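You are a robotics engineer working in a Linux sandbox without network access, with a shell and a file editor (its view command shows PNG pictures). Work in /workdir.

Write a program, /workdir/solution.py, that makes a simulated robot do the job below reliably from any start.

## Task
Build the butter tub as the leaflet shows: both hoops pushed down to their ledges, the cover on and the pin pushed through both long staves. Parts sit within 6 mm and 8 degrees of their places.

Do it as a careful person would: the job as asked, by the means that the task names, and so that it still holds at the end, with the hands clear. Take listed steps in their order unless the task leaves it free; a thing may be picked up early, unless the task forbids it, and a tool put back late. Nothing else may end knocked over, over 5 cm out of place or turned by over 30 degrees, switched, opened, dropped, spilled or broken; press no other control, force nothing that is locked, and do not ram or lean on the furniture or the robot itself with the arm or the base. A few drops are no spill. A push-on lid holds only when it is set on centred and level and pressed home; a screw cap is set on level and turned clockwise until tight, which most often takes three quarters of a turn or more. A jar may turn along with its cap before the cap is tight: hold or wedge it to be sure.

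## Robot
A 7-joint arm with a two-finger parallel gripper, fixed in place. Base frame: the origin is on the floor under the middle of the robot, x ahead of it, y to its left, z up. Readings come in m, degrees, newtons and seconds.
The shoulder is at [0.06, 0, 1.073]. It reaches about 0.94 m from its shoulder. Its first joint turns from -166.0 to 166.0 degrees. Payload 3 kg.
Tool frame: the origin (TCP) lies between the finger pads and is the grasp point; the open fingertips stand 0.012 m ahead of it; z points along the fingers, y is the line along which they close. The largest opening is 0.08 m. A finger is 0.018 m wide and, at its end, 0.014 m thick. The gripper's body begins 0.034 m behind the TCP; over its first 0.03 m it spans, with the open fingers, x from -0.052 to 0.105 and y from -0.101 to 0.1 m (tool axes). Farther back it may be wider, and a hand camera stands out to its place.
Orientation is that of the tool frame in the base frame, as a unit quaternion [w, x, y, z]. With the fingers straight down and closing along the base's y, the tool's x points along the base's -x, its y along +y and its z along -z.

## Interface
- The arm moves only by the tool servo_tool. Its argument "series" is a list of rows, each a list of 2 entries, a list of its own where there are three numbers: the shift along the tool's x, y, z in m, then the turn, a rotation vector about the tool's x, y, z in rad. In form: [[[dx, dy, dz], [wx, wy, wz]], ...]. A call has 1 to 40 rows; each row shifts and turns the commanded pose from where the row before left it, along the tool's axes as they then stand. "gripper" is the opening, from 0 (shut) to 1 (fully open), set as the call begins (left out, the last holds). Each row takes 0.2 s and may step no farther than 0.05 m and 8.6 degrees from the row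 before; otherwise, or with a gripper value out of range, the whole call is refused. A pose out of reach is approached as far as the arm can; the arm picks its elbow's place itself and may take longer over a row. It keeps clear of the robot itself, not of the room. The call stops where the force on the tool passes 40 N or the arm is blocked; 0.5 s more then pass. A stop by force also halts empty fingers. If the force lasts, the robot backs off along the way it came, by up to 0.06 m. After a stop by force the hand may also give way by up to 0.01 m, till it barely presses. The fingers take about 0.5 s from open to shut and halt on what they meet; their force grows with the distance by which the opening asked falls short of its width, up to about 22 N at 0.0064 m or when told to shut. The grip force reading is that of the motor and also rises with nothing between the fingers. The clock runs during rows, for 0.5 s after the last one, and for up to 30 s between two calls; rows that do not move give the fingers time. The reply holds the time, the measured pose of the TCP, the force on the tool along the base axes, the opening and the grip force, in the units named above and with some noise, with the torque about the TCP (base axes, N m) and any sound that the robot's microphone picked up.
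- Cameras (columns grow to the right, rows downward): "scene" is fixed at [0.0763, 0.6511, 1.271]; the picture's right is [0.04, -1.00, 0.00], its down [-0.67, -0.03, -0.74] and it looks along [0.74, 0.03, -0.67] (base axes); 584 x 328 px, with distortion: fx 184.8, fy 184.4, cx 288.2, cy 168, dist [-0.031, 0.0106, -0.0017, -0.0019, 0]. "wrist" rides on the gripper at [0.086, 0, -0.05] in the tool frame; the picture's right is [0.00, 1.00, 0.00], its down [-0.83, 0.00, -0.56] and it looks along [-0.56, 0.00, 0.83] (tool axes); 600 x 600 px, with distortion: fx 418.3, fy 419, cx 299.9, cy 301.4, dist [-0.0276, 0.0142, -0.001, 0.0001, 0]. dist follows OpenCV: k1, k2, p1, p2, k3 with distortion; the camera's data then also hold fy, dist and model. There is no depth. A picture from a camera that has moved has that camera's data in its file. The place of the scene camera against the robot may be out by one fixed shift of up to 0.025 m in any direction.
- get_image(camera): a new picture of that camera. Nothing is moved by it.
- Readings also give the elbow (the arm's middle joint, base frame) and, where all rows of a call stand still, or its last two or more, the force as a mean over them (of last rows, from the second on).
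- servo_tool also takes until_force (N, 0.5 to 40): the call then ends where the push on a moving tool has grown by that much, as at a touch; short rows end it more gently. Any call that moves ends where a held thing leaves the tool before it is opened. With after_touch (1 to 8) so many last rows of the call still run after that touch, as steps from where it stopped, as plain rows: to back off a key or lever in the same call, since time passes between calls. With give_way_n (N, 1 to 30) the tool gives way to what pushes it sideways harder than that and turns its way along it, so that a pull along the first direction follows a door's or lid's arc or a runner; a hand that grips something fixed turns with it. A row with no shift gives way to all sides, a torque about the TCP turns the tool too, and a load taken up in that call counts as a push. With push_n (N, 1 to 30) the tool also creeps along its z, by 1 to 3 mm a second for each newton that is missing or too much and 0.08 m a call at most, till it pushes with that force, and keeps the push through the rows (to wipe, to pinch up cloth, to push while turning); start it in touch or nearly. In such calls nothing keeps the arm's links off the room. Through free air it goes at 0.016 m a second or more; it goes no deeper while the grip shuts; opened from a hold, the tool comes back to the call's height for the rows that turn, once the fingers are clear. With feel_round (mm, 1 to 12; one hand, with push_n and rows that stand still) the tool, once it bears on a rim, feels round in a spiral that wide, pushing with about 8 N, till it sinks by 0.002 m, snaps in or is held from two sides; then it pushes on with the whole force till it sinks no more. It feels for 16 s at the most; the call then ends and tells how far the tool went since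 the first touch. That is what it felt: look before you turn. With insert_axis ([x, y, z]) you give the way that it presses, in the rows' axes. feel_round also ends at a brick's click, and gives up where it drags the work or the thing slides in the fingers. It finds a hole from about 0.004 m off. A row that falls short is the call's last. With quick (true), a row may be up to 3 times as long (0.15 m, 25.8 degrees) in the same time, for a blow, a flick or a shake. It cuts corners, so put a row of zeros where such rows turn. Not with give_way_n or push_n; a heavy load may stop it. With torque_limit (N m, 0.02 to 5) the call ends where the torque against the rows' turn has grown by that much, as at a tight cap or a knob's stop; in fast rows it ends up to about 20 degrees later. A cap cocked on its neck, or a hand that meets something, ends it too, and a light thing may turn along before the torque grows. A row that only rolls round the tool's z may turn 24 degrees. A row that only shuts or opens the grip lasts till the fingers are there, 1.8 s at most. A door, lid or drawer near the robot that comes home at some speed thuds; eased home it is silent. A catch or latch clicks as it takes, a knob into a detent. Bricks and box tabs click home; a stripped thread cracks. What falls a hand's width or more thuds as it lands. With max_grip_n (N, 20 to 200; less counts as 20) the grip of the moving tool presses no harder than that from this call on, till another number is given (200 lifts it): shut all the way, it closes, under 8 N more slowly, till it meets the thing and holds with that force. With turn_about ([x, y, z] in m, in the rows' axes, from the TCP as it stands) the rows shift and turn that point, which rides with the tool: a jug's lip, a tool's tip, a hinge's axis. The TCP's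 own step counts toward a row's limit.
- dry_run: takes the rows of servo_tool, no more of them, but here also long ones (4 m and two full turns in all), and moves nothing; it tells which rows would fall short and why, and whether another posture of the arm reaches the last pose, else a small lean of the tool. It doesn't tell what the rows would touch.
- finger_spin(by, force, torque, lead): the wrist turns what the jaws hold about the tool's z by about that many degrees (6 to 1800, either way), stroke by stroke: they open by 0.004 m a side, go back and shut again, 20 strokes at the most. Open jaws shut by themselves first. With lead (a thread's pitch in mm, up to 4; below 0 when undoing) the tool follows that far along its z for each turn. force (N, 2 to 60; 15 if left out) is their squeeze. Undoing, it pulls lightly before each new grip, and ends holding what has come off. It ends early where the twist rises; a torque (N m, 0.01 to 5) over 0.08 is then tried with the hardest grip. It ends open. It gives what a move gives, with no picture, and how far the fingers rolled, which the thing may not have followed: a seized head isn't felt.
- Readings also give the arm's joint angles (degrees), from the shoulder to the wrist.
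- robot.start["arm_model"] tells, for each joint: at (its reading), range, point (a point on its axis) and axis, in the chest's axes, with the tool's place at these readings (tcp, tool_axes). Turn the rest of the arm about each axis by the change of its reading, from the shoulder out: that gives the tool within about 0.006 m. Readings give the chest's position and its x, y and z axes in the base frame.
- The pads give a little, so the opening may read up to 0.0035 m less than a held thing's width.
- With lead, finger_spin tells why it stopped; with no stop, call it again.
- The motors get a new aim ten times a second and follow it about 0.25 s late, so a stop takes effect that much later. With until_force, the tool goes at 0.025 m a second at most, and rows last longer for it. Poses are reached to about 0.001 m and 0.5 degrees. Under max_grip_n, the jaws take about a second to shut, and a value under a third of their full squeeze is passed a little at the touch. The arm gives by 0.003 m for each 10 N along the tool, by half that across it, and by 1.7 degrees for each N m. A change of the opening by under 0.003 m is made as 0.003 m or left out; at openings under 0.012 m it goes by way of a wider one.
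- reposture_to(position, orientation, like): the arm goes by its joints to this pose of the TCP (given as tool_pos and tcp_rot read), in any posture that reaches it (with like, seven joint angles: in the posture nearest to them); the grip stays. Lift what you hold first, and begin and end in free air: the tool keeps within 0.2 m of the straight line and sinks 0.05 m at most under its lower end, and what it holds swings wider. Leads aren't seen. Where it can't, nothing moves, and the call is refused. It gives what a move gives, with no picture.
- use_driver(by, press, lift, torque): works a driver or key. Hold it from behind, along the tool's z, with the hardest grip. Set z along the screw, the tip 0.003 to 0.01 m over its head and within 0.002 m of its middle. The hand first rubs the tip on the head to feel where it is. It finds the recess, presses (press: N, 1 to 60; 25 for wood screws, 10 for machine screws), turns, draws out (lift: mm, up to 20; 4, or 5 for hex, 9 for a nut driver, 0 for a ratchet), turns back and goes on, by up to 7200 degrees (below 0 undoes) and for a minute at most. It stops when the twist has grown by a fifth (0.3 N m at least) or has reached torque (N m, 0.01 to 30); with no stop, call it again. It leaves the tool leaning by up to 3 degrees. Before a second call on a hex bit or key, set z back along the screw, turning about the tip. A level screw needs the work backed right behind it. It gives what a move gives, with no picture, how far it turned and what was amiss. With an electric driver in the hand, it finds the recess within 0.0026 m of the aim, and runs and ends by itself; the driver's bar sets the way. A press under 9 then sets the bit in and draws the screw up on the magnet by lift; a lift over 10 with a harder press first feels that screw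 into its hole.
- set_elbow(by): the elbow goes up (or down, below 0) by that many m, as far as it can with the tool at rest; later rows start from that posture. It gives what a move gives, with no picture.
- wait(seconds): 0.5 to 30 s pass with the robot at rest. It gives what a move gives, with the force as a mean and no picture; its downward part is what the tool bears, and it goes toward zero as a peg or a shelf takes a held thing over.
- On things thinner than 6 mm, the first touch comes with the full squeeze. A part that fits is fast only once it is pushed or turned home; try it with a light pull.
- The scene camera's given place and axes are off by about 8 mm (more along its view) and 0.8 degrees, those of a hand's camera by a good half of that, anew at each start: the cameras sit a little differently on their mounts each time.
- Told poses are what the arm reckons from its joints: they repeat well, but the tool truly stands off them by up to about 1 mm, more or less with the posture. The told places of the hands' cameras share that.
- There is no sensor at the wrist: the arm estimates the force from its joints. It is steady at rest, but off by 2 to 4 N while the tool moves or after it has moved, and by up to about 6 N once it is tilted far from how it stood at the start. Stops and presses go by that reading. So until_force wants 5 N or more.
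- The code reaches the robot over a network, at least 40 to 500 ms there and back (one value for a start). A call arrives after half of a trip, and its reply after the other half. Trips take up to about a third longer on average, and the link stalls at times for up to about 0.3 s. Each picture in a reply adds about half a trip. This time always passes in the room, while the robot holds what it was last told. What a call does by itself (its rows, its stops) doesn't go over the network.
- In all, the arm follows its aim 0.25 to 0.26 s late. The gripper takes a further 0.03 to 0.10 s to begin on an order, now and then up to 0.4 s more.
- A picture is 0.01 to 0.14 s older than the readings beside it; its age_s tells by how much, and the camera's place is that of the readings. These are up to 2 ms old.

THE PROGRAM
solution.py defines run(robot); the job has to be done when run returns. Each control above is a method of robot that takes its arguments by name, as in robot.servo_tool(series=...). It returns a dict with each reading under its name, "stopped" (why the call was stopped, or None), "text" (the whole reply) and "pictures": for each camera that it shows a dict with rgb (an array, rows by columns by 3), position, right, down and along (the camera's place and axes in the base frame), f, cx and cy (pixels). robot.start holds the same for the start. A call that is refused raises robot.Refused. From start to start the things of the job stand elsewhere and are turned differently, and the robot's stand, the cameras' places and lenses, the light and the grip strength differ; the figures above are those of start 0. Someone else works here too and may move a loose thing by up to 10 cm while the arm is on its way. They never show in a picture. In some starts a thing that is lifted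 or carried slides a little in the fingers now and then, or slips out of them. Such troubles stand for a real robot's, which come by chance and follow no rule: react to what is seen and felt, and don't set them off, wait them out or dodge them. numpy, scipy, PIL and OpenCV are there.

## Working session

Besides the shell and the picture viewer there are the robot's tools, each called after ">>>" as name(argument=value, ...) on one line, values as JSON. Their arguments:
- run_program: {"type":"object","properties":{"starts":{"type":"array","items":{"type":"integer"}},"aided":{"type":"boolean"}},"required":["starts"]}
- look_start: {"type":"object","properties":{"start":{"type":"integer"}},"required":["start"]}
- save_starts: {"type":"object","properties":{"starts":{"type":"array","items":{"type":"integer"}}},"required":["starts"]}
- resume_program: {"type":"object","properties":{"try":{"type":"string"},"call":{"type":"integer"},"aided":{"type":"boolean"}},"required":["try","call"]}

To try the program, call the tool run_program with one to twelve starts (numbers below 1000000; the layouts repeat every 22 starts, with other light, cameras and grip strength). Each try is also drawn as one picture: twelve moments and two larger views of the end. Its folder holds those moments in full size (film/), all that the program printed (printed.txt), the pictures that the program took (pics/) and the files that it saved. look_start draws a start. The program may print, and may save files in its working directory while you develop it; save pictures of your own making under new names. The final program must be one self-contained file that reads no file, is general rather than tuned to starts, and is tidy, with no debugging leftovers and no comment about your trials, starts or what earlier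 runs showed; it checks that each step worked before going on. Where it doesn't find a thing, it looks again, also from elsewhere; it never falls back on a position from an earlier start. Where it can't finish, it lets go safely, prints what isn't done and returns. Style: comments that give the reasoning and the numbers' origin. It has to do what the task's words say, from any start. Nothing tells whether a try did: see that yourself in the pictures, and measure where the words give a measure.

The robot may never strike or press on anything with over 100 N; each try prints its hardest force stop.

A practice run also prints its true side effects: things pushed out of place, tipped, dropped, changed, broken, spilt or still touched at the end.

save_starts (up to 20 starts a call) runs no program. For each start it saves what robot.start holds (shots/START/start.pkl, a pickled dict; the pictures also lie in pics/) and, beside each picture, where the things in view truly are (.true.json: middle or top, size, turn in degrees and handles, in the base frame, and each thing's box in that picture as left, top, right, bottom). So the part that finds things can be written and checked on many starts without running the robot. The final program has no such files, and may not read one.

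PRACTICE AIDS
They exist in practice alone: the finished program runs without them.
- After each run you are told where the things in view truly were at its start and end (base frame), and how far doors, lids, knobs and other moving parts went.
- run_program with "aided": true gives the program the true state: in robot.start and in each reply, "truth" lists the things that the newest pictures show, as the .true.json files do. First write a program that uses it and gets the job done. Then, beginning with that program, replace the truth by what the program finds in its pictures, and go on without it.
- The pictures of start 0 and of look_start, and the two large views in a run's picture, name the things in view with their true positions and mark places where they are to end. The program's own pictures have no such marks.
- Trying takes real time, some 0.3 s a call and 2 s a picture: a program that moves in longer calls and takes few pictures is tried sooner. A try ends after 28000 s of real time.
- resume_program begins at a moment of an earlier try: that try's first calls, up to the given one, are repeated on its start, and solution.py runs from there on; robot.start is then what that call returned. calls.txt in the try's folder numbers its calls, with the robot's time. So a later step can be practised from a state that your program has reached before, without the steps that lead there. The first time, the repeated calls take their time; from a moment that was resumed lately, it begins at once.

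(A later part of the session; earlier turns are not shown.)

```bash
cd /workdir/dev; cat src/60_motion.py src/80_grasps.py
```

```text
# ------------------------------------------------------------------ moving the arm


class Trouble(Exception):
    """A step did not go as planned; the caller looks again and tries anew."""


class Arm:
    """The robot's controls in terms of true poses in the base frame."""

    def __init__(self, robot):
        self.robot = robot
        self.calibration = Calibration()
        self.aim = self.error = np.eye(4)
        self.note(robot.start)

    def note(self, reply):
        w, x, y, z = reply["tcp_rot"]
        self.q = np.array(reply["joint angles"]) * DEG
        commanded, self.error = inv(self.error) @ self.aim, self.calibration.arm_error(self.q)
        self.aim = self.error @ commanded
        self.T = self.error @ pose(Rotation.from_quat([x, y, z, w]).as_matrix(), reply["tool_pos"])
        self.opening = reply["finger_gap"]
        self.force = np.array(reply.get("mean force", reply["force"]))
        self.stopped = reply["stopped"]
        # Rows count from the commanded pose, which the tool follows to within 1 mm and 0.5 degrees.
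        if self.stopped or not close_to(self.aim, self.T, 1.6 * MM, 0.8 * DEG):
            self.aim = self.T

    def call(self, control, aim, **arguments):
        try:
            reply = getattr(self.robot, control)(**arguments)
        except self.robot.Refused as refusal:
            raise Trouble(f"{control} was refused: {refusal}") from refusal
        self.aim = aim
        self.note(reply)

    def servo(self, *goals, step=0.04, turn=8 * DEG, rest=0, **options):
        """Straight ways from goal to goal, in rows of 0.2 s, and so many rows at rest after them."""
        way = [self.aim]
        for goal in goals:
            way += list(between(way[-1], goal, step, turn))
        way = np.array(way + way[-1:] * rest)
        moves = inv(way[:-1]) @ way[1:]
        rows = np.stack([moves[:, :3, 3], to_rotvec(moves[:, :3, :3])], 1).round(7).tolist()
        for first in range(0, len(rows), 40):
            self.call("servo_tool", way[min(first + 40, len(rows))], series=rows[first:first + 40], **options)
            if self.stopped:
                break

    def grip(self, opening, **options):
        self.servo(rest=1, gripper=float(np.clip(opening / FULL_OPENING, 0, 1)), **options)

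    def swing(self, q):
        """Go by the joints; False if the arm stops or picks a posture of its own.

        Pieces of 80 degrees at most keep the tool on the way that was checked; refused ones are halved.
        """
        longest = 80 * DEG
        while True:
            pieces = np.ceil(np.abs((q - self.q) * [1, 1, 1, 1, 1, 1, 0.5]).max() / longest + 1e-9)
            via = self.q + (q - self.q) / pieces
            T = tool_pose(via)
            x, y, z, w = Rotation.from_matrix(T[:3, :3]).as_quat().tolist()
            try:
                self.call("reposture_to", self.error @ T, position=T[:3, 3].tolist(), orientation=[w, x, y, z],
                          like=(via / DEG).tolist())
            except Trouble:
                if longest < 15 * DEG:
                    raise
                longest /= 2
                continue
            as_asked = not self.stopped and np.abs(self.q - via).max() < 0.5 * longest
            if pieces == 1 or not as_asked:
                return as_asked

    def feel(self, *goals, force=7, step=0.005):
        """Go gently till a touch; gives how far short of the last goal the tool has stopped."""
        self.servo(*goals, step=step, until_force=force)
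        return apart(self.T, goals[-1])[0]

    def picture(self, with_fingers=False):
        # A picture may be 0.14 s older than its readings, so the hand has to be at rest.
        self.servo(rest=1)
        return View(self.robot.get_image(camera="wrist")["pictures"]["wrist"], self.calibration, self.q,
                    None if with_fingers else self.opening)


def room_on_way(q, tool, obstacles, far=0.03):
    """The least gap of the tool's boxes and the wrist's links over a run of postures."""
    boxes = np.concatenate([placed(tool_pose(q), tool), link_boxes(q)], -3)
    return gaps(boxes, obstacles, far).min() if clears_pole(q).all() else -far


def joint_line(a, b):
    n = int(np.ceil(np.abs(b - a).max() / (4 * DEG))) + 2
    return np.linspace(a, b, n)


def straight_way(q, goal, tool, obstacles, margin):
    """The postures of a straight servo move if it keeps the margin, or half the gap at its ends; else None."""
    way = follow(q, between(tool_pose(q), goal, 0.02, 8 * DEG))
    if way is None:
        return None
    ends = room_on_way(np.array([q, way[-1]]), tool, obstacles, 0.04)
    return way if room_on_way(way, tool, obstacles) >= min(margin, ends / 2, ends - 0.5 * MM) else None


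def ways_up(q, tool, obstacles):
    """Postures that a straight move up from q reaches, lowest first; far out it also draws the hand in."""
    T = tool_pose(q)
    inward = unit((SHOULDER - T[:3, 3]) * [1, 1, 0])
    found = [q]
    for rise in (0.05, 0.1, 0.16, 0.22, 0.3):
        for pull in (0, 0.35, 0.8, -0.4):
            way = straight_way(q, shifted(T, rise * (UP + pull * inward)), tool, obstacles, 0.01)
            if way is not None and room_on_way(way[-1], tool, obstacles) > 0.01:
                found.append(way[-1])
                break
    return found


def route(start, goal, tool, obstacles, leeway=8 * DEG):
    """A clear way between two postures: [] for a straight move, else the postures between which to swing.

    A straight move will do if it leaves elbow and wrist within the leeway of the goal's.
    """
    way = straight_way(start, tool_pose(goal), tool, obstacles, 0.02)
    if way is not None and np.abs(way[-1] - goal)[3:].max() < leeway:
        return []
    ups, downs = ways_up(start, tool, obstacles), ways_up(goal, tool, obstacles)
    pairs = [(ups[i], downs[j]) for i, j in sorted(product(range(len(ups)), range(len(downs))), key=sum)]
    # The way may also lead through postures with the hand high and drawn in: over its start, midway, over its goal.
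    over = [np.array([heading(chain(q)[3] - SHOULDER), -10 * DEG, 0, 95 * DEG, 0, 85 * DEG, q[6]]) for q in (start, goal)]
    routes = [[up, *vias, down] for vias in ([], [np.mean(over, 0)], over[:1], over[1:], over)
              for up, down in (pairs[::-1] if vias else pairs)]

    @lru_cache(maxsize=None)
    def leg_room(a, b):
        return room_on_way(joint_line(np.array(a), np.array(b)), tool, obstacles, 0.05)

    def room(stops):
        return min(leg_room(tuple(a), tuple(b)) for a, b in zip(stops, stops[1:]))

    stops = next((stops for stops in routes if room(stops) > 0.035), None) or max(routes, key=room)
    return stops if room(stops) > 0.015 else None


def travel(arm, q, goal, tool, obstacles):
    """Bring the tool to the goal pose in about the posture q. If the arm goes its own way, the rest is planned anew."""
    for leeway in (8 * DEG, 45 * DEG, np.pi, None):
        stops = leeway and route(arm.q, q, tool, obstacles, leeway)
        if stops is None:
            raise Trouble("no clear way for the arm")
        if stops and np.abs(stops[0] - arm.q).max() > 1e-6:
            arm.servo(tool_pose(stops[0]))
        if all(not arm.stopped and arm.swing(stop) for stop in stops[1:]) or arm.stopped:
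            break
    if not arm.stopped and not close_to(arm.T, goal, 1.5 * MM, 1 * DEG):
        arm.servo(goal)
    if arm.stopped or apart(arm.T, goal)[0] > 6 * MM:
        raise Trouble(f"the arm did not get there: {arm.stopped}")


def viewpoints(arm, eye, target, tool, obstacles, rolls=None):
    """Postures that put the camera at the eye, looking at the target, the nearest first."""
    look = unit(target - eye)
    base = axes(look, np.cross(eye - SHOULDER, UP))
    found = []
    for roll in np.arange(-180, 180, 20) * DEG if rolls is None else rolls:
        T = pose(base @ rot(2, roll), eye) @ inv(CAMERA)
        q = postures(T)
        if len(q):
            cost = posture_cost(q) + 0.5 * np.abs((q - arm.q) * [1, 1, 1, 1, 1, 1, 0.6]).max(1)
            found.append((cost.min(), q[cost.argmin()], T))
    found.sort(key=lambda f: f[0])
    return (f for f in found if room_on_way(f[1], tool, obstacles) > 0.02)


def look(arm, eye, target, obstacles, rolls=None):
    """Take a picture from about this eye: nearer the robot or higher where it has to be. None if there is no way."""
    tool = hand_boxes(arm.opening)
    inward = unit((SHOULDER - eye) * [1, 1, 0])
    for pull, rise in ((0, 0), (0, 0.04), (0.05, 0), (0.05, 0.06), (0.1, 0), (0.1, 0.1), (0.16, 0.03), (0.24, 0.03)):
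        for _, (_, q, T) in zip(range(2), viewpoints(arm, eye + pull * inward + rise * UP, target, tool, obstacles, rolls)):
            try:
                travel(arm, q, T, tool, obstacles)
            except Trouble:
                continue
            return arm.picture()
    return None


# ------------------------------------------------------------------ grasps, and plans to move a part

PLAY = 4.5 * MM         # room between each finger and the part as the hand comes in
RELEASE = 2.5 * MM      # the same as it lets go
FINGER_ROOM, BODY_ROOM, LINK_ROOM = 1.2 * MM, 2.5 * MM, 12 * MM
STAND_OFF = 0.055
GROOVE_FLOOR, GROOVE_RADIUS = 5 * MM, 56 * MM


class Grasps:
    """Ways to hold a shape: tool poses in its frame, widths between the fingers, and what speaks against each.

    Grasps of one family differ only in depth. A shallow one is made with the fingertips on the table.
    """

    def __init__(self, T, width, cost, family, shallow):
        self.T, self.width, self.cost, self.family, self.shallow = T, width, cost, family, shallow

    def __len__(self):
        return len(self.T)

    def __getitem__(self, which):
        return Grasps(*(column[which] for column in vars(self).values()))

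    def hands(self, play):
        """The hand's boxes in the tool frame for each grasp."""
        spread = np.concatenate([fingers(2.0) - fingers(0.0), 0 * HAND])
        return hand_boxes(0.0) + spread * (opening_for(self.width, play) / 2)[:, None, None, None]


def opening_for(width, play):
    # The jaws reach openings under 12 mm only by way of a wider one.
    return np.maximum(width + 2 * play, 12.5 * MM)


def grasps_from(shape, table):
    """Grasps from rows of (TCP in mm, way in, closing line, width in mm, cost, family, shallow).

    The camera may be on either side; it should see the part's length, so that a slip can be measured.
    """
    tcp, way, closing, width, cost, family, shallow = (np.array(column * 2) for column in zip(*table))
    side = np.repeat([1, -1], len(table))
    T = pose(axes(way, side[:, None] * np.cross(closing, way)), tcp * MM)
    if shape in STAVES or shape is PIN:
        spine = apply(inv(T @ CAMERA), np.linspace(0, 2 * shape.middle[2], 16)[:, None] * UP)
        u = np.clip(spine[..., :2] / np.maximum(spine[..., 2:], 1e-3), -0.68, 0.68)
        cost = cost + 1.5 * np.exp(-norm(np.ptp(u, axis=1), axis=1) / 0.2)
    grasps = Grasps(T, width * MM, cost, 2 * family + (side > 0), shallow)
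    return grasps[gaps(placed(T, HAND), shape.boxes, 0.004).min(1) > 2.5 * MM]


def edge_grasps(shape, roll):
    """The pads close on the stave's outer corners, their line turned by roll about its length.

    They have to reach past those corners, since the bevels squeeze out of the grip.
    """
    top = shape.height / MM
    spots = [(22, 10.9, 42.1), (40, 10.9, 42.1), (67, 8, 40.2), (76, 8, 40.2), (85, 8, 40.2)]
    spots += [(z, 5.2, 38.4) for z in np.arange(108, top - 8, 14)]
    table = []
    for family, ((z, x, width), angle, side) in enumerate(product(spots, (0, 20, 35, 44, 52, 60, 70, 80, 90, 102, 115), (1, -1))):
        sin, cos = np.sin(angle * DEG), np.cos(angle * DEG)
        way = rot(2, roll) @ (side * sin, 0, -cos)
        deepest = 12 * sin + 9 * abs(cos)
        # One pad bites more than the middle and one less. Rolled by about 18 degrees,
        # the one on the inner face's side of the corner may lie flat on its bevel.
        lever = 20 * abs(np.sin(roll))
        spare = min(lever, (x - 2) * (side > 0 and abs(roll) > 11.5 * DEG) - lever)
        for least in [b for b in (1, 2, 3, 4.5, 6.5, 9) if b < deepest + spare - 1 and angle > 30] + [deepest + spare]:
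            if least > 0.9:
                tcp = np.array([x, 0, z]) - (deepest + spare - least) / max(sin, 0.1) * way
                cost = 0.3 + 0.8 * np.exp(-least / 2.5) + 0.025 * min(abs(roll) / DEG, 10) + 0.005 * abs(z - 0.5 * top)
                table.append((tcp, way, rot(2, roll)[:, 1], width * np.cos(roll), cost, family, least < 6))
    return table


def face_grasps(shape):
    """The outer pad has to cover the crown of the stave's arc, so it may be 7.5 mm off the middle at most.

    The deeper the stave is in the fingers, the farther it can slide before it falls.
    """
    top = shape.height / MM
    spots = [(top - 4, 8), (top - 8, 8), (top - 14, 8), (top - 29, 8 if top > 150 else 11), (76, 11), (32, 14)]
    spots += [(125, 8)] * (top > 150)
    table = []
    for (z, width), angle, y in product(spots, (0, 6, 12, 20, 35, 50, 65, 78, 90, 110), (-7.5, -4, 0, 4, 7.5)):
        for side in (1, -1) if angle else (1,):
            way = np.array([0, side * np.sin(angle * DEG), -np.cos(angle * DEG)])
            cost = 0.004 * y * y + 0.005 * angle + 0.003 * max(0, top - 30 - z) + np.exp((z - top) / 12)
            table.append(((width / 2, y, z), way, (1, 0, 0), width, cost, 1000 + len(table), False))
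    return table


def hoop_grasps(shape):
    """The wall is pinched by its upper part, so that the rest can go over the staves."""
    table = []
    for family, lean in enumerate(np.array([0, -15, 15, -30, 30, -45, 45]) * DEG):
        way = rot(0, lean) @ -UP
        tip = np.array([shape.radius / MM, 0, 9 + 9 * abs(np.sin(lean))])
        table.append((tip - 12 * way, way, (1, 0, 0), 5.1, 0.02 * abs(lean) / DEG, family, False))
    return table


def cover_grasps():
    table = []
    for x, lean in product((0, -12, 12, -24, 24), np.array([0, -15, 15, -30, 30, -45, 45]) * DEG):
        way = rot(1, lean) @ -UP
        tip = np.array([x, 0, 19.5 + 9 * abs(np.sin(lean))])
        table.append((tip - 12 * way, way, (0, 1, 0), 16, 0.01 * abs(x) + 0.015 * abs(lean) / DEG, len(table), False))
    return table


def pin_grasps():
    """By the head, to push it home, best with the hand leaning so that the camera looks ahead; by the shaft, to lay it elsewhere."""
    table = []
    for family, ((z, width), angle) in enumerate(product(((160, 19.8), (125, 10), (90, 10), (55, 10)), (45, 52, 60, 75, 90, 110, 130))):
        sin, cos = np.sin(angle * DEG), np.cos(angle * DEG)
        way = np.array([sin, 0, -cos])
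        for bite in (3, 5, 8, 11):
            tcp = z * UP - (12 * sin + 9 * abs(cos) - bite) / sin * way
            table.append((tcp, way, (0, 1, 0), width, 0.9 * np.exp(-bite / 3) + 0.008 * abs(angle - 50), family, bite < 7))
    return table


@lru_cache(maxsize=None)
def grasps_of(shape, rolls=()):
    if shape in STAVES:
        table = edge_grasps(shape, 0.0) + face_grasps(shape)
        for k, roll in enumerate(rolls, 1):
            table += [(*row[:5], row[5] + 2000 * k, row[6]) for row in edge_grasps(shape, roll * DEG)]
        return grasps_from(shape, table)
    return grasps_from(shape, cover_grasps() if shape is COVER else pin_grasps() if shape is PIN else hoop_grasps(shape))


def grasps_for(part):
    """A lying stave also gets grasps with a more level closing line, so that both fingers can get low.

    Far out, the hand may have to lean across the stave to reach it at all.
    """
    x, y, z = part.T[2, :3]
    if part.shape not in STAVES or abs(z) > 0.9 or abs(y) > abs(x):
        return grasps_of(part.shape)
    level = int(round(np.clip(np.arctan(y / x) / DEG, -20, 20)))
    rolls = {roll for roll in (level, level - np.sign(level) * 4, level - np.sign(level) * 8)
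             if roll * level > 0 and (roll == level or abs(roll) > 3)}
    if out_from_shoulder(part.middle) > 0.76:
        rolls |= {-10, -5, 5, 10}
    return grasps_of(part.shape, tuple(sorted(rolls)))


def alike(shape, T):
    """The poses in which the part looks the same."""
    if shape in STAVES:
        return [T]
    if shape is PIN:        # its x points down, or nearly
        T = pose(axes(T[:3, 2], (1e-3, 0, -1)), T[:3, 3])
        return [T @ pose(rot(2, angle * DEG)) for angle in (0, -25, 25, -50, 50)]
    count = 2 if shape is COVER else 24
    return [T @ pose(rot(2, 2 * np.pi * k / count)) for k in range(count)]


def hand_room(tools, hands, obstacles):
    """For each tool pose, how much more room than they need the fingers and the rest of the hand have."""
    boxes = hands @ np.swapaxes(tools[:, None, :3, :3], -1, -2)
    boxes[..., 3, :] += tools[:, None, :3, 3]
    boxes[..., 4, :] = hands[..., 4, :]
    room = gaps(boxes, obstacles, 0.016)
    return np.minimum(room[:, :6].min(1) - FINGER_ROOM, (room[:, 6:].min(1) - BODY_ROOM) / 3)


class Hold:
    """The hand on a part at one pose: the way by which it comes or goes empty, and the way that it goes laden."""

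    def __init__(self, T, grasps, k, way, laden, cost, squeeze):
        self.T, self.index, self.way, self.laden, self.cost = T, k, way, laden, cost
        self.link_room = LINK_ROOM - 2 * squeeze
        self.grasp, self.width, self.shallow = grasps.T[k], grasps.width[k], grasps.shallow[k]
        self.place = self.q_empty = self.q_laden = None

    def check(self, obstacles):
        """Find a posture from which the arm can go both ways, and add its cost."""
        tool = self.T @ self.grasp
        for q in few_postures(tool):
            ways = []
            for offsets in ([self.way], self.laden):
                stops = [tool] + [shifted(tool, offset) for offset in offsets]
                ways.append(follow(q, np.concatenate([between(a, b, 0.025, 1) for a, b in zip(stops, stops[1:])])))
            if any(way is None for way in ways):
                continue
            if gaps(link_boxes(np.concatenate([[q]] + ways)), obstacles).min() > self.link_room:
                self.q_empty, self.q_laden = ways[0][-1], ways[1][-1]
                self.cost += posture_cost(q)
                return
        self.cost = np.inf


def holds(T, grasps, play, laden, obstacles, squeeze=0.0):
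    """The grasps of a part at T that leave the hand room, also on its way; laden lists offsets, the nearest first.

    Once a part is in the hand there is no choice of grasp, and the hand may squeeze by more closely.
    """
    tools, hands = T @ grasps.T, grown(grasps.hands(play), -squeeze)
    live = np.flatnonzero((tools[:, 2, 2] < 0.1) & in_reach(tools))
    room = np.full(len(tools), -1.0)
    room[live] = hand_room(tools[live], hands[live], obstacles)
    live = np.flatnonzero(room > 0)
    live = live[np.lexsort((grasps.cost[live], grasps.family[live]))]
    live = live[np.unique(grasps.family[live], return_index=True)[1]]
    for start, end in zip([np.zeros(3)] + laden, laden):
        for share in (0.4, 1):
            live = live[hand_room(shifted(tools[live], start + share * (end - start)), hands[live], obstacles) > 0]
    found = []
    back = -tools[:, :3, 2]
    rising = unit(UP - tools[:, 2:3, 1] * tools[:, :3, 1])
    for way in (back, unit(back + rising), rising):
        along = room[live]
        for distance in (0.008, 0.02, 0.035, STAND_OFF):
            along = np.minimum(along, hand_room(shifted(tools[live], distance * way[live]), hands[live], obstacles))
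        found += [Hold(T, grasps, k, STAND_OFF * way[k], laden, 0.9 * np.exp(-r / (1.3 * MM)), squeeze)
                  for k, r in zip(live, along) if r > 0]
        live = live[along <= 0]
    return found


def way_out(part, others):
    """A straight way by which the part comes free of the others, as near to straight up as can be, or None."""
    if part.shape is PIN and clash(part, [p for p in others if p.shape is LONG]):
        return 0.16 * part.T[:3, 2]
    fixed = solid(others)
    ways = [UP] + [rot(2, a * DEG) @ rot(1, e * DEG) @ UP for e in (20, 45, 70) for a in range(0, 360, 45)]
    if abs(part.T[2, 2]) > 0.9:
        ways.insert(0, part.T[:3, 2] * np.sign(part.T[2, 2]))
    least = min(gaps(placed(part.T, part.shape.core), fixed).min(), 0) - 0.5 * MM
    for way in ways:
        steps = np.arange(3, 61, 3)[:, None] * MM * way
        if gaps(placed(shifted(part.T, steps), part.shape.core), fixed).min() > least:
            return 0.06 * way
    return None


@dataclass(eq=False)
class Place:
    """Where a part may go, and how it gets there."""

    frame: Part                 # the tub or the board
    local: np.ndarray           # the part's pose in that frame
    offsets: list               # the offsets in that frame by which it comes, the last first
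    cost: float = 0.0
    name: object = None
    slack: float = 4 * MM       # how far short of its place the part may be let go
    beyond: float = 4 * MM      # how far past its place it may go in search of a touch
    force: float = 6.0          # the push at which it ends; the arm cannot feel less
    watched: bool = False       # whether the hand stops to look at each of the offsets
    squeeze: float = 0.0        # by how much the hand's margins are cut
    lying: bool = False         # whether the part may as well be let go a little higher

    @property
    def T(self):
        return self.frame.T @ self.local

    @property
    def entry(self):
        return [self.frame.T[:3, :3] @ offset for offset in self.offsets]


def drops(shape, grasps, places, obstacles, squeeze=0.0):
    """The holds in which the hand can bring a part to one of the places and let go."""
    found = []
    for place in places:
        for T in alike(shape, shifted(place.T, place.lying * squeeze * UP)):
            for hold in holds(T, grasps, RELEASE, place.entry, obstacles, max(squeeze, place.squeeze)):
                hold.place = place
                hold.cost += place.cost
                found.append(hold)
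    return found


def cheapest(sides, obstacles):
    """One hold from each list, all with the same grasp, of least cost; postures are sought only for hopeful ones."""
    def hope(hold):
        return hold.cost + 0.1 * (hold.q_empty is None)

    groups = {}
    for k, side in enumerate(sides):
        for hold in sorted(side, key=hope):
            groups.setdefault(hold.index, [[] for _ in sides])[k].append(hold)
    groups = [group for group in groups.values() if all(group)]
    for _ in range(500 * bool(groups)):
        group = min(groups, key=lambda g: sum(hope(side[0]) for side in g))
        if any(side[0].cost == np.inf for side in group):
            break
        fresh = [side for side in group if side[0].q_empty is None]
        if not fresh:
            return [side[0] for side in group]
        fresh[0][0].check(obstacles)
        fresh[0].sort(key=hope)
    done = [[min(side, key=lambda h: np.inf if h.q_empty is None else h.cost) for side in group] for group in groups]
    done = [pair for pair in done if all(hold.q_empty is not None for hold in pair)]
    return min(done, key=total_cost, default=None)


def total_cost(plan):
    return sum(hold.cost for hold in plan) if plan else np.inf


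def picks(part, others, obstacles):
    """The holds in which the hand can take the part and lift it free, and the grasps that they index."""
    lift = way_out(part, others)
    grasps = grasps_for(part)
    found = [] if lift is None else [hold for T in alike(part.shape, part.T)
                                     for hold in holds(T, grasps, PLAY, [lift], obstacles)]
    used, indices = np.unique([hold.index for hold in found], return_inverse=True)
    grasps = grasps[used.astype(int)]
    grasps.family = np.arange(len(grasps))
    for hold, index in zip(found, indices):
        hold.index = index
        hold.cost += grasps.cost[index]
        # A grasp like one that has failed is put back; after two failures it is left out.
        likeness = sum(np.exp(-np.dot(apart(part.T @ failed, hold.T @ hold.grasp), (1 / 0.02, 1 / (40 * DEG))))
                       for failed in part.failed)
        hold.cost += 1.5 * likeness if likeness < 1.6 else np.inf
    return [hold for hold in found if hold.cost < np.inf], grasps
```

```bash
cd /workdir/dev; cat src/82_places.py src/84_plans.py
```

```text
# ------------------------------------------------------------------ places, and sliding what cannot be gripped

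BOARD_AREA = np.array([(-430, -215), (430, 115)]) * MM
TABLE_AREA = np.array([(-570, -232), (560, 260)]) * MM      # what there is of the table round the board
SHORT_TOP, LONG_TOP = GROOVE_FLOOR + SHORT.height, GROOVE_FLOOR + LONG.height
# Heights over the board: the hoops' lower rims on their ledges, the cover's plug within the staves.
HOME = {LIGHT_HOOP: 0.059, DARK_HOOP: 0.102, COVER: SHORT_TOP - 8 * MM}


def within(points, area, margin=0.0):
    return ((points[..., :2] > area[0] + margin) & (points[..., :2] < area[1] - margin)).all(-1)


def groove_place(scene, k, out=0.0, aside=0.0, along=0.0):
    """The k-th of ten places round the tub, leaning by so many degrees and shifted along the groove.

    The stave comes from outside, where its bevels have room, but steeply: then it wedges
    its neighbours aside, whereas a level push would slide the tub.
    """
    turn = k * 36 * DEG
    local = pose(rot(2, turn + along / GROOVE_RADIUS)) @ pose(p=(GROOVE_RADIUS, 0, GROOVE_FLOOR))
    local = local @ nudged(np.eye(4), np.array([7, 0, 12]) * MM, np.array([0, 0, 0, -aside, out, 0]) * DEG)
    outside = 0.08 * UP + 0.016 * level_dir(turn)
    return Place(scene.tub, local, [0.028 * UP, outside, outside + 0.01 * UP], 0.05 * out, name=k)


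def groove_places(scene, k):
    """A stave that leans outward rights itself when let go; one that leans inward may stay so.

    It goes midway between two neighbours, and keeps 0.9 of the joint's 1.4 mm from a single one.
    Next to a long stave, a lean out and away from it makes room for the hand's body.
    """
    offsets = {side: apply(inv(groove_place(scene, j).T) @ scene.built[j].T, 0.1 * UP)[1]
               for side, j in ((-1, (k - 1) % 10), (1, (k + 1) % 10)) if j in scene.built}
    along = (np.mean(list(offsets.values())) if len(offsets) == 2
             else sum(side * min(0, side * offset + 0.5 * MM) for side, offset in offsets.items()))
    away = {1: 1, 4: -1}.get(k % 5)
    return [groove_place(scene, k, 0.7, 0, along)] + ([groove_place(scene, k, 2, away, along)] if away and len(offsets) < 2 else [])


def final_places(scene, shape):
    """Where a hoop, the cover or the pin is let go. The tub slides before the arm feels a level push, so their way in is watched."""
    def on_long_staves(*point):
        return [apply(inv(scene.tub.T) @ scene.built[k].T, np.array(point) * MM) for k in (0, 5)]

    if shape is PIN:
        # Along the line between the two holes, till the head is 1.5 mm from the stave.
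        # The tip meets them 143 and 27 mm before that. The hand looks just past each, so that a miss hardly moves the tub.
        near, far = on_long_staves(8, 0, HOLE_HEIGHT / MM)
        back = unit(near - far)
        return [Place(scene.tub, pose(axes(back, -UP), near - 0.1435 * back), [d * MM * back for d in (11, 21, 40, 85, 125, 137, 158)],
                      name=shape, slack=3 * MM, beyond=0, watched=True)]
    shorts = np.mean([apply(inv(scene.tub.T) @ scene.built[k].T, SHORT.height * UP) for k in range(10)], 0) * [1, 1, 0]
    tops = on_long_staves(0, 0, LONG.height / MM)
    R = axes(UP, tops[0] - tops[1])
    if shape is COVER:
        # From above, its flats would catch on the long staves, which leave them under 1 mm. So it comes from the side, 6 mm over
        # the short staves, where its round rim leads it in. The flats meet the long staves 51 mm before the middle.
        over = (np.mean(on_long_staves(0, 0, 143), 0) - shorts) * [1, 1, 0] + 0.014 * UP
        ways = [[over + R @ (0, side * y * MM, z * MM) for y, z in ((0, 0), (42, 0), (68, 0), (68, 30))] for side in (-1, 1)]
        return [Place(scene.tub, pose(R, shorts + HOME[COVER] * UP), way, name=shape, slack=3 * MM, beyond=7 * MM, force=15, watched=True)
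                for way in ways]
    # A hoop is led over the short staves till the inner finger is about to meet them.
    end = SHORT_TOP - 6 * MM
    way = [np.mean(tops, 0) * [1, 1, 0] - shorts + (LONG_TOP + height - end) * UP for height in (-0.014, 0.012)]
    return [Place(scene.tub, pose(R, shorts + end * UP), way, name=shape, slack=3 * MM, beyond=0, watched=True)]


def pushing_way(scene, shape, sides):
    """A posture over a hoop and the tool's poses down to its ledge, from the first of these sides that has room; or None.

    The shut fingers lie along the hoop, with their inner edge 3.6 mm in from its rim and so 1 mm off
    the staves. The hand leans out so that its body clears them too.
    """
    obstacles = scene.obstacles(*(p for p in scene.built.values() if p.shape is not LONG))
    for side, lean in product(sides, np.array([15, 22]) * DEG):
        R = axes((-np.sin(lean), 0, -np.cos(lean)), (1, 0, 0))
        edge = np.array([shape.radius - 1.35 * MM, 0, HOME[shape] + 0.017 + 3.6 * MM * np.tan(lean)])
        home = scene.tub.T @ pose(rot(2, side * DEG)) @ pose(R, edge - R @ (-9 * MM, 0, 12 * MM))
        above = shifted(home, (SHORT_TOP + 0.035 - edge[2]) * UP)
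        way = between(above, shifted(home, -7 * MM * UP), 0.015, 1)
        if gaps(placed(way, hand_boxes(0.0)), obstacles).min() > 2 * MM:
            for q in few_postures(above):
                down = follow(q, way)
                if down is not None and gaps(link_boxes(down), obstacles).min() > LINK_ROOM:
                    return q, above, home
    return None


def place_of(scene, part):
    """The name of the place that a part is in, or None. A hoop has its place once it is round the long staves."""
    shape, T = part.shape, inv(scene.tub.T) @ part.T
    if shape in STAVES:
        k = int(round(heading(T[:3, 3]) / (36 * DEG))) % 10
        there = close_to(part.T, groove_place(scene, k).T, 5 * MM, 7 * DEG)
        return k if there and shape is stave_for(k) else None
    if shape is PIN:
        ends = apply(T, [(0, 0, 0), (0, 0, 0.145)]) - (GROOVE_FLOOR + HOLE_HEIGHT) * UP
        there = norm(ends[:, 1:], axis=1).max() < 0.01 and abs(ends[1, 0] - 0.064) < 5 * MM and ends[0, 0] < -0.07
    elif shape is COVER:
        there = norm(T[:3, 3] - HOME[shape] * UP) < 4 * MM and T[2, 2] > np.cos(4 * DEG)
    else:
        there = norm(T[:2, 3]) < 0.012 and HOME[shape] - 0.01 < T[2, 3] < LONG_TOP - 0.005 and T[2, 2] > np.cos(20 * DEG)
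    return shape if there else None


def finished_tub(scene):
    """The boxes of all ten staves in their places."""
    return boxes_of([Part(stave_for(k), groove_place(scene, k).T) for k in range(10)])


def is_free(place, part, scene, margin):
    """Whether the loose parts leave room for this part in the place and on its way in."""
    others = np.concatenate([scene.clutter, boxes_of([p for p in scene.loose if p is not part])])
    poses = shifted(place.T, np.array([np.zeros(3)] + place.entry))
    return gaps(placed(poses, part.shape.boxes), others).min() > margin


def slot_places(scene, part):
    """The free slots of the racks: a stave stands in one while the hand takes a new grip.

    It is hardly pressed down there, since that would squeeze it out of a shallow grip.
    """
    places = [Place(scene.board, pose(rot(2, turn), (x * MM, y * MM, 0)) @ pose(p=(-7 * MM, 0, 0)), [0.045 * UP], 1.0, beyond=MM)
              for x, y, turn in product(RACK_SLOTS, RACK_ROWS, (0, np.pi))]
    places = [place for place in places if is_free(place, part, scene, 7 * MM)]
    lying = [p.middle for p in scene.loose if p is not part and p.shape in STAVES and p.T[2, 2] < 0.9]
    for place in places:        # a stave that stands is in the way of those that lie near
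        place.cost += sum(0.15 * np.exp(-norm((middle - place.T[:3, 3])[:2]) / 0.08) for middle in lying)
        place.cost += 6 * max(0, out_from_shoulder(place.T[:3, 3]) - 0.66)
        place.cost += sum(norm(miss - place.T[:3, 3]) < 0.03 for miss in scene.misses)
    return places


def resting(shape, flat_down=True):
    """The pose of a part that lies on the plane z = 0 with its middle over the origin and its length along x."""
    if shape is PIN:                            # on its head and its tip
        R, support = rot(1, 88 * DEG), (9.9, 0, 145)
    elif shape in STAVES and flat_down:
        R, support = axes((1, 0, 0), UP), (0, 0, 0)
    elif shape in STAVES:                       # on its thickest step and its top
        R, support = rot(1, 90 * DEG + np.arctan(6 * MM / (shape.height - 0.057))), (14, 0, 52)
    else:
        R, support = np.eye(3), (0, 0, 0)
    return pose(R, -np.r_[(R @ shape.middle)[:2], (R @ support)[2] * MM])


def lying_places(scene, part, avoid=()):
    """Roomy places to lay a part on the board, in good reach, clear of the tub and far from the points to avoid."""
    shape, board = part.shape, scene.board
    x, y = np.meshgrid(np.arange(-0.41, 0.42, 0.025), np.arange(-0.2, 0.11, 0.025))
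    spots = np.c_[x.ravel(), y.ravel(), 0 * x.ravel()]
    spots = spots[norm(spots - apply(inv(board.T), scene.tub.T[:3, 3]), axis=1) > 0.15]
    others = np.concatenate([scene.clutter, board.boxes[1:], boxes_of(scene.parts(part, board)), finished_tub(scene)])
    reach = out_from_shoulder(apply(board.T, spots))
    base = 2 * np.abs(reach - 0.55) + 8 * np.maximum(0, 0.43 - reach)
    for point in [*avoid, *scene.misses]:
        base += np.exp(-norm((apply(board.T, spots) - point)[:, :2], axis=1) / 0.08)
    places = []
    turns = np.arange(1 if shape in HOOPS else 12) * 30 * DEG
    for flat_down, turn in product((True, False)[:1 + (shape in STAVES)], turns):
        local = pose(rot(2, turn), spots) @ resting(shape, flat_down)
        room = gaps(placed(board.T @ local, shape.boxes), others, 0.045).min(1)
        on_board = within(apply(local, shape.points[::5]), BOARD_AREA, -6 * MM).all(1)
        cost = np.where(on_board & (room > 7 * MM), base + 20 * (0.045 - room), np.inf)
        for _ in range(2):
            k = cost.argmin()
            if cost[k] < np.inf:
                places.append(Place(board, local[k], [0.05 * UP], 2 + cost[k], slack=0.015, lying=True))
                cost[norm(spots - spots[k], axis=1) < 0.08] = np.inf
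    return sorted(places, key=lambda place: place.cost)


def slides(scene, part):
    """Level slides that bring a lying part to where the fingers have room beside it, the shortest first.

    Each is the run of motions on its way, the pose in which the part should come to lie, and whether it sinks on the way.
    """
    shape, board = part.shape, scene.board
    lie = resting(shape, part.T[2, 0] > 0)
    length = 0 if shape is COVER else 2
    yaw = heading(board.T[:3, :3].T @ part.T[:3, length])
    steps = [np.zeros(3)] + [d * MM * level_dir(a) for d in (12, 24, 38, 55, 80, 115, 160, 220)
                             for a in np.r_[np.arange(0, 360, 22.5 if d < 50 else 11.25) * DEG, yaw, yaw + np.pi]]
    # The part turns evenly on its way, or mostly at the end, where it may have more room.
    turns = [(0, 1)] + [(sign * a * DEG, lag) for a in (10, 22, 38, 55, 72, 90) for sign in (-1, 1) for lag in (1, 3)]
    steps, (turns, lags) = np.repeat(steps, len(turns), 0), np.tile(turns, (len(steps), 1)).T
    spots = apply(inv(board.T), part.middle) * [1, 1, 0] + steps
    ends = pose(rot(2, yaw + turns), spots) @ lie
    rim = apply(ends, shape.points[::5])
    # It has to end with its middle well on the board, or wholly on the table.
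    on_board = within(spots, BOARD_AREA, 0.024) & (part.middle[2] > board.T[2, 3] + 2 * MM)
    on_table = ~within(rim, BOARD_AREA, -2 * MM).any(1) & within(rim, TABLE_AREA).all(1)
    ends = board.T @ shifted(ends, -BOARD_THICKNESS * on_table[:, None] * UP)
    others = scene.parts(part)
    standing = np.concatenate([scene.clutter, boxes_of([p for p in others if p is not board]), board.boxes[1:]])
    live = np.flatnonzero(on_board | on_table)
    live = live[gaps(placed(ends[live], shape.boxes), standing).min(1) > MM]

    def motions(which, share):
        R = rot(2, share ** lags[which] * turns[which])
        shift = (1 - (1 - share) ** lags[which])[..., None] * steps[which]
        return pose(R, part.middle - R @ part.middle + shift @ board.T[:3, :3].T)

    fixed = np.concatenate([solid(others), scene.tub.boxes])
    least = min(gaps(placed(part.T, shape.core), fixed).min() - 0.7 * MM, MM)
    for share in (0.1, 0.2, 0.35, 0.5, 0.65, 0.8, 0.9, 1):
        live = live[gaps(placed(motions(live, share) @ part.T, shape.core), fixed).min(1) > least]
    # The room for the fingers beside the best few places along its length.
    sides = np.array([box((x - 11, x + 11), (side * 24, side * 45), (3, 40))
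                      for x in np.linspace(-0.7, 0.7, 5) * shape.size / MM for side in (-1, 1)])
    frames = board.T @ pose(rot(2, yaw + turns[live]), spots[live] - BOARD_THICKNESS * on_table[live, None] * UP)
    room = gaps(placed(frames, sides), np.concatenate([standing, board.boxes[:1]]), 0.02)
    room = np.sort(room.reshape(len(live), 5, 2).min(2), 1)[:, -3:]
    # The hand can lean along the part, so one that points at the robot may lie 0.1 m farther out.
    outward = (frames[:, :3, 3] - SHOULDER) * [1, 1, 0]
    reach = norm(outward, axis=1) - 0.1 * np.abs(dot(unit(outward), frames[:, :3, 0]))
    cost = (norm(steps[live], axis=1) / 0.1 + np.abs(turns[live]) / (50 * DEG) + 0.15 * lags[live] + 0.5 * (room < 2 * MM).sum(1)
            + 6 * np.maximum(0, reach - 0.64) + 60 * np.maximum(0, reach - 0.77))
    for k in live[np.argsort(np.where(room[:, -1] > 2 * MM, cost, np.inf))[:(room[:, -1] > 2 * MM).sum()]]:
        yield motions(k, np.linspace(0, 1, 13)), ends[k], abs(apply(ends[k], shape.middle)[2] - part.middle[2]) > 2 * MM


def finger_path(scene, part, motions):
    """A posture over the part and the tool's poses by which the shut fingertips press on it and slide it; or None."""
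    shape = part.shape
    if shape in STAVES and part.T[2, 0] > 0:
        points = [(14, 0, 30), (11, 0, 75), (8, 0, shape.height / MM - 17)]
    elif shape in STAVES:                       # between the two places on which it rests
        points = [(0, 0, z) for z in np.linspace(66, shape.height / MM - 22, 3)]
    else:
        points = [(x, 0, 32) for x in (-22, 0, 22)] if shape is COVER else [(0, 0, z) for z in (40, 90, 158)]
    points = apply(part.T, np.array(points) * MM) + (shape is PIN) * np.outer((5, 5, 9.9), UP) * MM
    length = unit(part.T[:3, 0 if shape is COVER else 2] * [1, 1, 0])
    # Pressed where it moves the most, the part turns with the fingers.
    turns = abs(to_rotvec(motions[-1, :3, :3])[2]) > DEG
    order = np.argsort(-norm(apply(motions[-1], points) - points, axis=1)) if turns else (1, 0, 2)
    tool, obstacles = hand_boxes(0.0), scene.obstacles(part)
    for lean, point, across in product((0, 18, -18, 32, -32, 44, -44), points[list(order)], (0, 180, 90, 270, 45, 135, 225, 315)):
        closing = rot(2, across * DEG) @ length
        way = from_rotvec(lean * DEG * closing) @ -UP
        side = np.cross(closing, way)
        path = motions @ pose(axes(way, side), point - 0.012 * way + 9 * MM * np.sign(np.round(side[2], 3)) * side)
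        above = shifted(path[0], 0.04 * UP)
        poses = np.concatenate([between(above, path[0], 0.02, 1), path, [shifted(path[-1], 0.04 * UP)]])
        if in_reach(poses).all() and gaps(placed(poses, tool), obstacles).min() > 1.5 * MM:
            for q in few_postures(above):
                run = follow(q, poses)
                if run is not None and gaps(link_boxes(run), obstacles).min() > LINK_ROOM:
                    return q, path
    return None
# ------------------------------------------------------------------ choosing the next move


class Move:
    """A part to be carried by a plan (the holds to take it and to set it down), or to be slid by a run of motions."""

    def __init__(self, part, plan=None, motions=None, end=None, sinks=False):
        self.part, self.plan, self.motions, self.sinks = part, plan, motions, sinks
        self.end = plan[-1].T if plan else end


@contextmanager
def supposing(part, T):
    actual, part.T = part.T, T
    try:
        yield
    finally:
        part.T = actual


def carry(scene, part, places, then=None, extra=NO_BOXES):
    """The best move of the part to one of the places after which then() holds. With places None, any way to take it."""
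    obstacles = np.concatenate([scene.obstacles(part), extra])
    starts, grasps = picks(part, scene.parts(part), obstacles)
    if not starts or places is None:
        plan = cheapest([starts], obstacles)
        return plan and Move(part, plan)
    ends = drops(part.shape, grasps, places() if callable(places) else places, obstacles)
    for _ in range(5):
        plan = cheapest([starts, ends], obstacles)
        if not plan:
            break
        with supposing(part, plan[1].T):
            good = then is None or then()
        laden = np.concatenate([hand_boxes(plan[0].width), placed(inv(plan[0].grasp), part.shape.boxes)])
        if good and route(plan[0].q_laden, plan[1].q_laden, laden, obstacles) is not None:
            return Move(part, plan)
        ends = [hold for hold in ends if not close_to(hold.T, plan[1].T, 0.02, 20 * DEG)]
    return None


def slide(scene, part, then):
    """The shortest slide of a lying part after which then() holds."""
    if part.shape in HOOPS or (part.shape is not COVER and abs(part.T[2, 2]) > 0.5):
        return None
    refused = list(part.slides)
    for motions, end, sinks in slides(scene, part):
        if len(refused) > 60:
            break
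        if not any(close_to(end, T, 0.015, 14 * DEG) for T in refused):
            with supposing(part, end):
                good = then()
            if good and finger_path(scene, part, motions):
                return Move(part, motions=motions, end=end, sinks=sinks)
            refused.append(end)
    return None


def stations(scene, part):
    """Where a part can wait: a stave in a slot, the others on the board."""
    return slot_places(scene, part) if part.shape in STAVES else lying_places(scene, part)


def first(moves):
    return next(filter(None, moves), None)


def uppermost(parts):
    return sorted(parts, key=lambda p: 0.02 * len(p.failed) - p.middle[2])


def moves_toward(scene, parts, goals):
    """Ever longer ways to bring one of the parts to a goal; the first move of each, or None."""
    def ready(part):
        return carry(scene, part, goals)

    def nearly_ready(part):
        return carry(scene, part, lambda: goals + stations(scene, part))

    for part in parts:
        yield ready(part)
    for part in parts:
        yield carry(scene, part, lambda: stations(scene, part), lambda: ready(part))
    for part in (p for p in parts if p.shape in STAVES and not nearly_ready(p)):
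        yield carry(scene, part, lambda: lying_places(scene, part), lambda: nearly_ready(part))


def set_aside(scene, part, avoid, then=None):
    """A move that takes a part well away from a point."""
    def away(places):
        for place in places:
            place.cost += 2 * np.exp(-norm((place.T[:3, 3] - avoid)[:2]) / 0.12)
        return [place for place in places if norm((apply(place.T, part.shape.middle) - part.middle)[:2]) > 0.03]

    return ((part.shape in STAVES and carry(scene, part, lambda: away(slot_places(scene, part)), then))
            or carry(scene, part, lambda: away(lying_places(scene, part, [avoid])), then))


def neighbours(scene, part, reach=0.14):
    """The loose parts round a part, the nearest first; those that were moved before come later."""
    near = [(gaps(part.boxes, other.boxes, reach).min(), other) for other in scene.loose if other is not part]
    return [other for gap, other in sorted(near, key=lambda n: n[0] + 0.04 * n[1].shoves)
            if gap < reach and other.shoves < 3]


def moves_to_free(scene, parts):
    """Moves that let the hand get at one of the parts: by sliding it, or by taking its neighbours away."""
    def shove(other, part, then=None):
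        move = set_aside(scene, other, part.middle, then)
        other.shoves += bool(move)
        return move

    shut_in = [part for part in parts if not carry(scene, part, None)] or parts
    for part in shut_in:
        for other in neighbours(scene, part)[:4]:
            with supposing(other, shifted(other.T, UP)):
                helps = carry(scene, part, None)
            if helps:
                yield shove(other, part, lambda: carry(scene, part, None))
    for part in shut_in:
        for other in neighbours(scene, part, 2 * MM):
            if other.middle[2] > part.middle[2]:
                yield shove(other, part)
        yield slide(scene, part, lambda: carry(scene, part, None))
    for part in shut_in:
        for other in neighbours(scene, part):
            if other.middle[2] > scene.floor + 0.04 or other in neighbours(scene, part, 0.04):
                yield shove(other, part)
    for part in shut_in:
        for other in neighbours(scene, part, 0.05):
            yield slide(scene, other, lambda: carry(scene, other, None))


def next_move(scene, shape, goals):
    """The next move toward one of the goals, or None. Where the hand has no room there, it is made, or the margins are cut."""
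    def has_room(*without):
        obstacles = scene.obstacles(*without)
        return cheapest([drops(shape, grasps_of(shape), goals, obstacles)], obstacles)

    parts = uppermost(p for p in scene.loose if p.shape is shape)
    move = first(moves_toward(scene, parts, goals))
    if not move and not has_room():
        if has_room(*scene.loose):
            return first(set_aside(scene, other, scene.tub.middle, has_room) for other in neighbours(scene, scene.tub, 0.2))
        for goal in goals:
            goal.squeeze = 2.5 * MM
        move = first(moves_toward(scene, parts, goals))
    return move or first(moves_to_free(scene, parts))


def clearing_move(scene):
    """Before the staves go in: a move for a part that they would touch, or would shut in."""
    tub = finished_tub(scene)
    for part in uppermost(p for p in scene.loose if p.shoves < 2):
        gap = gaps(part.boxes, tub, 0.15).min()
        if gap < 0.025 or (gap < 0.15 and not carry(scene, part, None, extra=tub)):
            move = set_aside(scene, part, scene.tub.middle, lambda: carry(scene, part, None, extra=tub))
            if not move and gap < 0.05:
                move = slide(scene, part, lambda: gaps(part.boxes, tub).min() > 0.025 and carry(scene, part, None, extra=tub))
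            if move:
                part.shoves += 1
                return move
    return None
```

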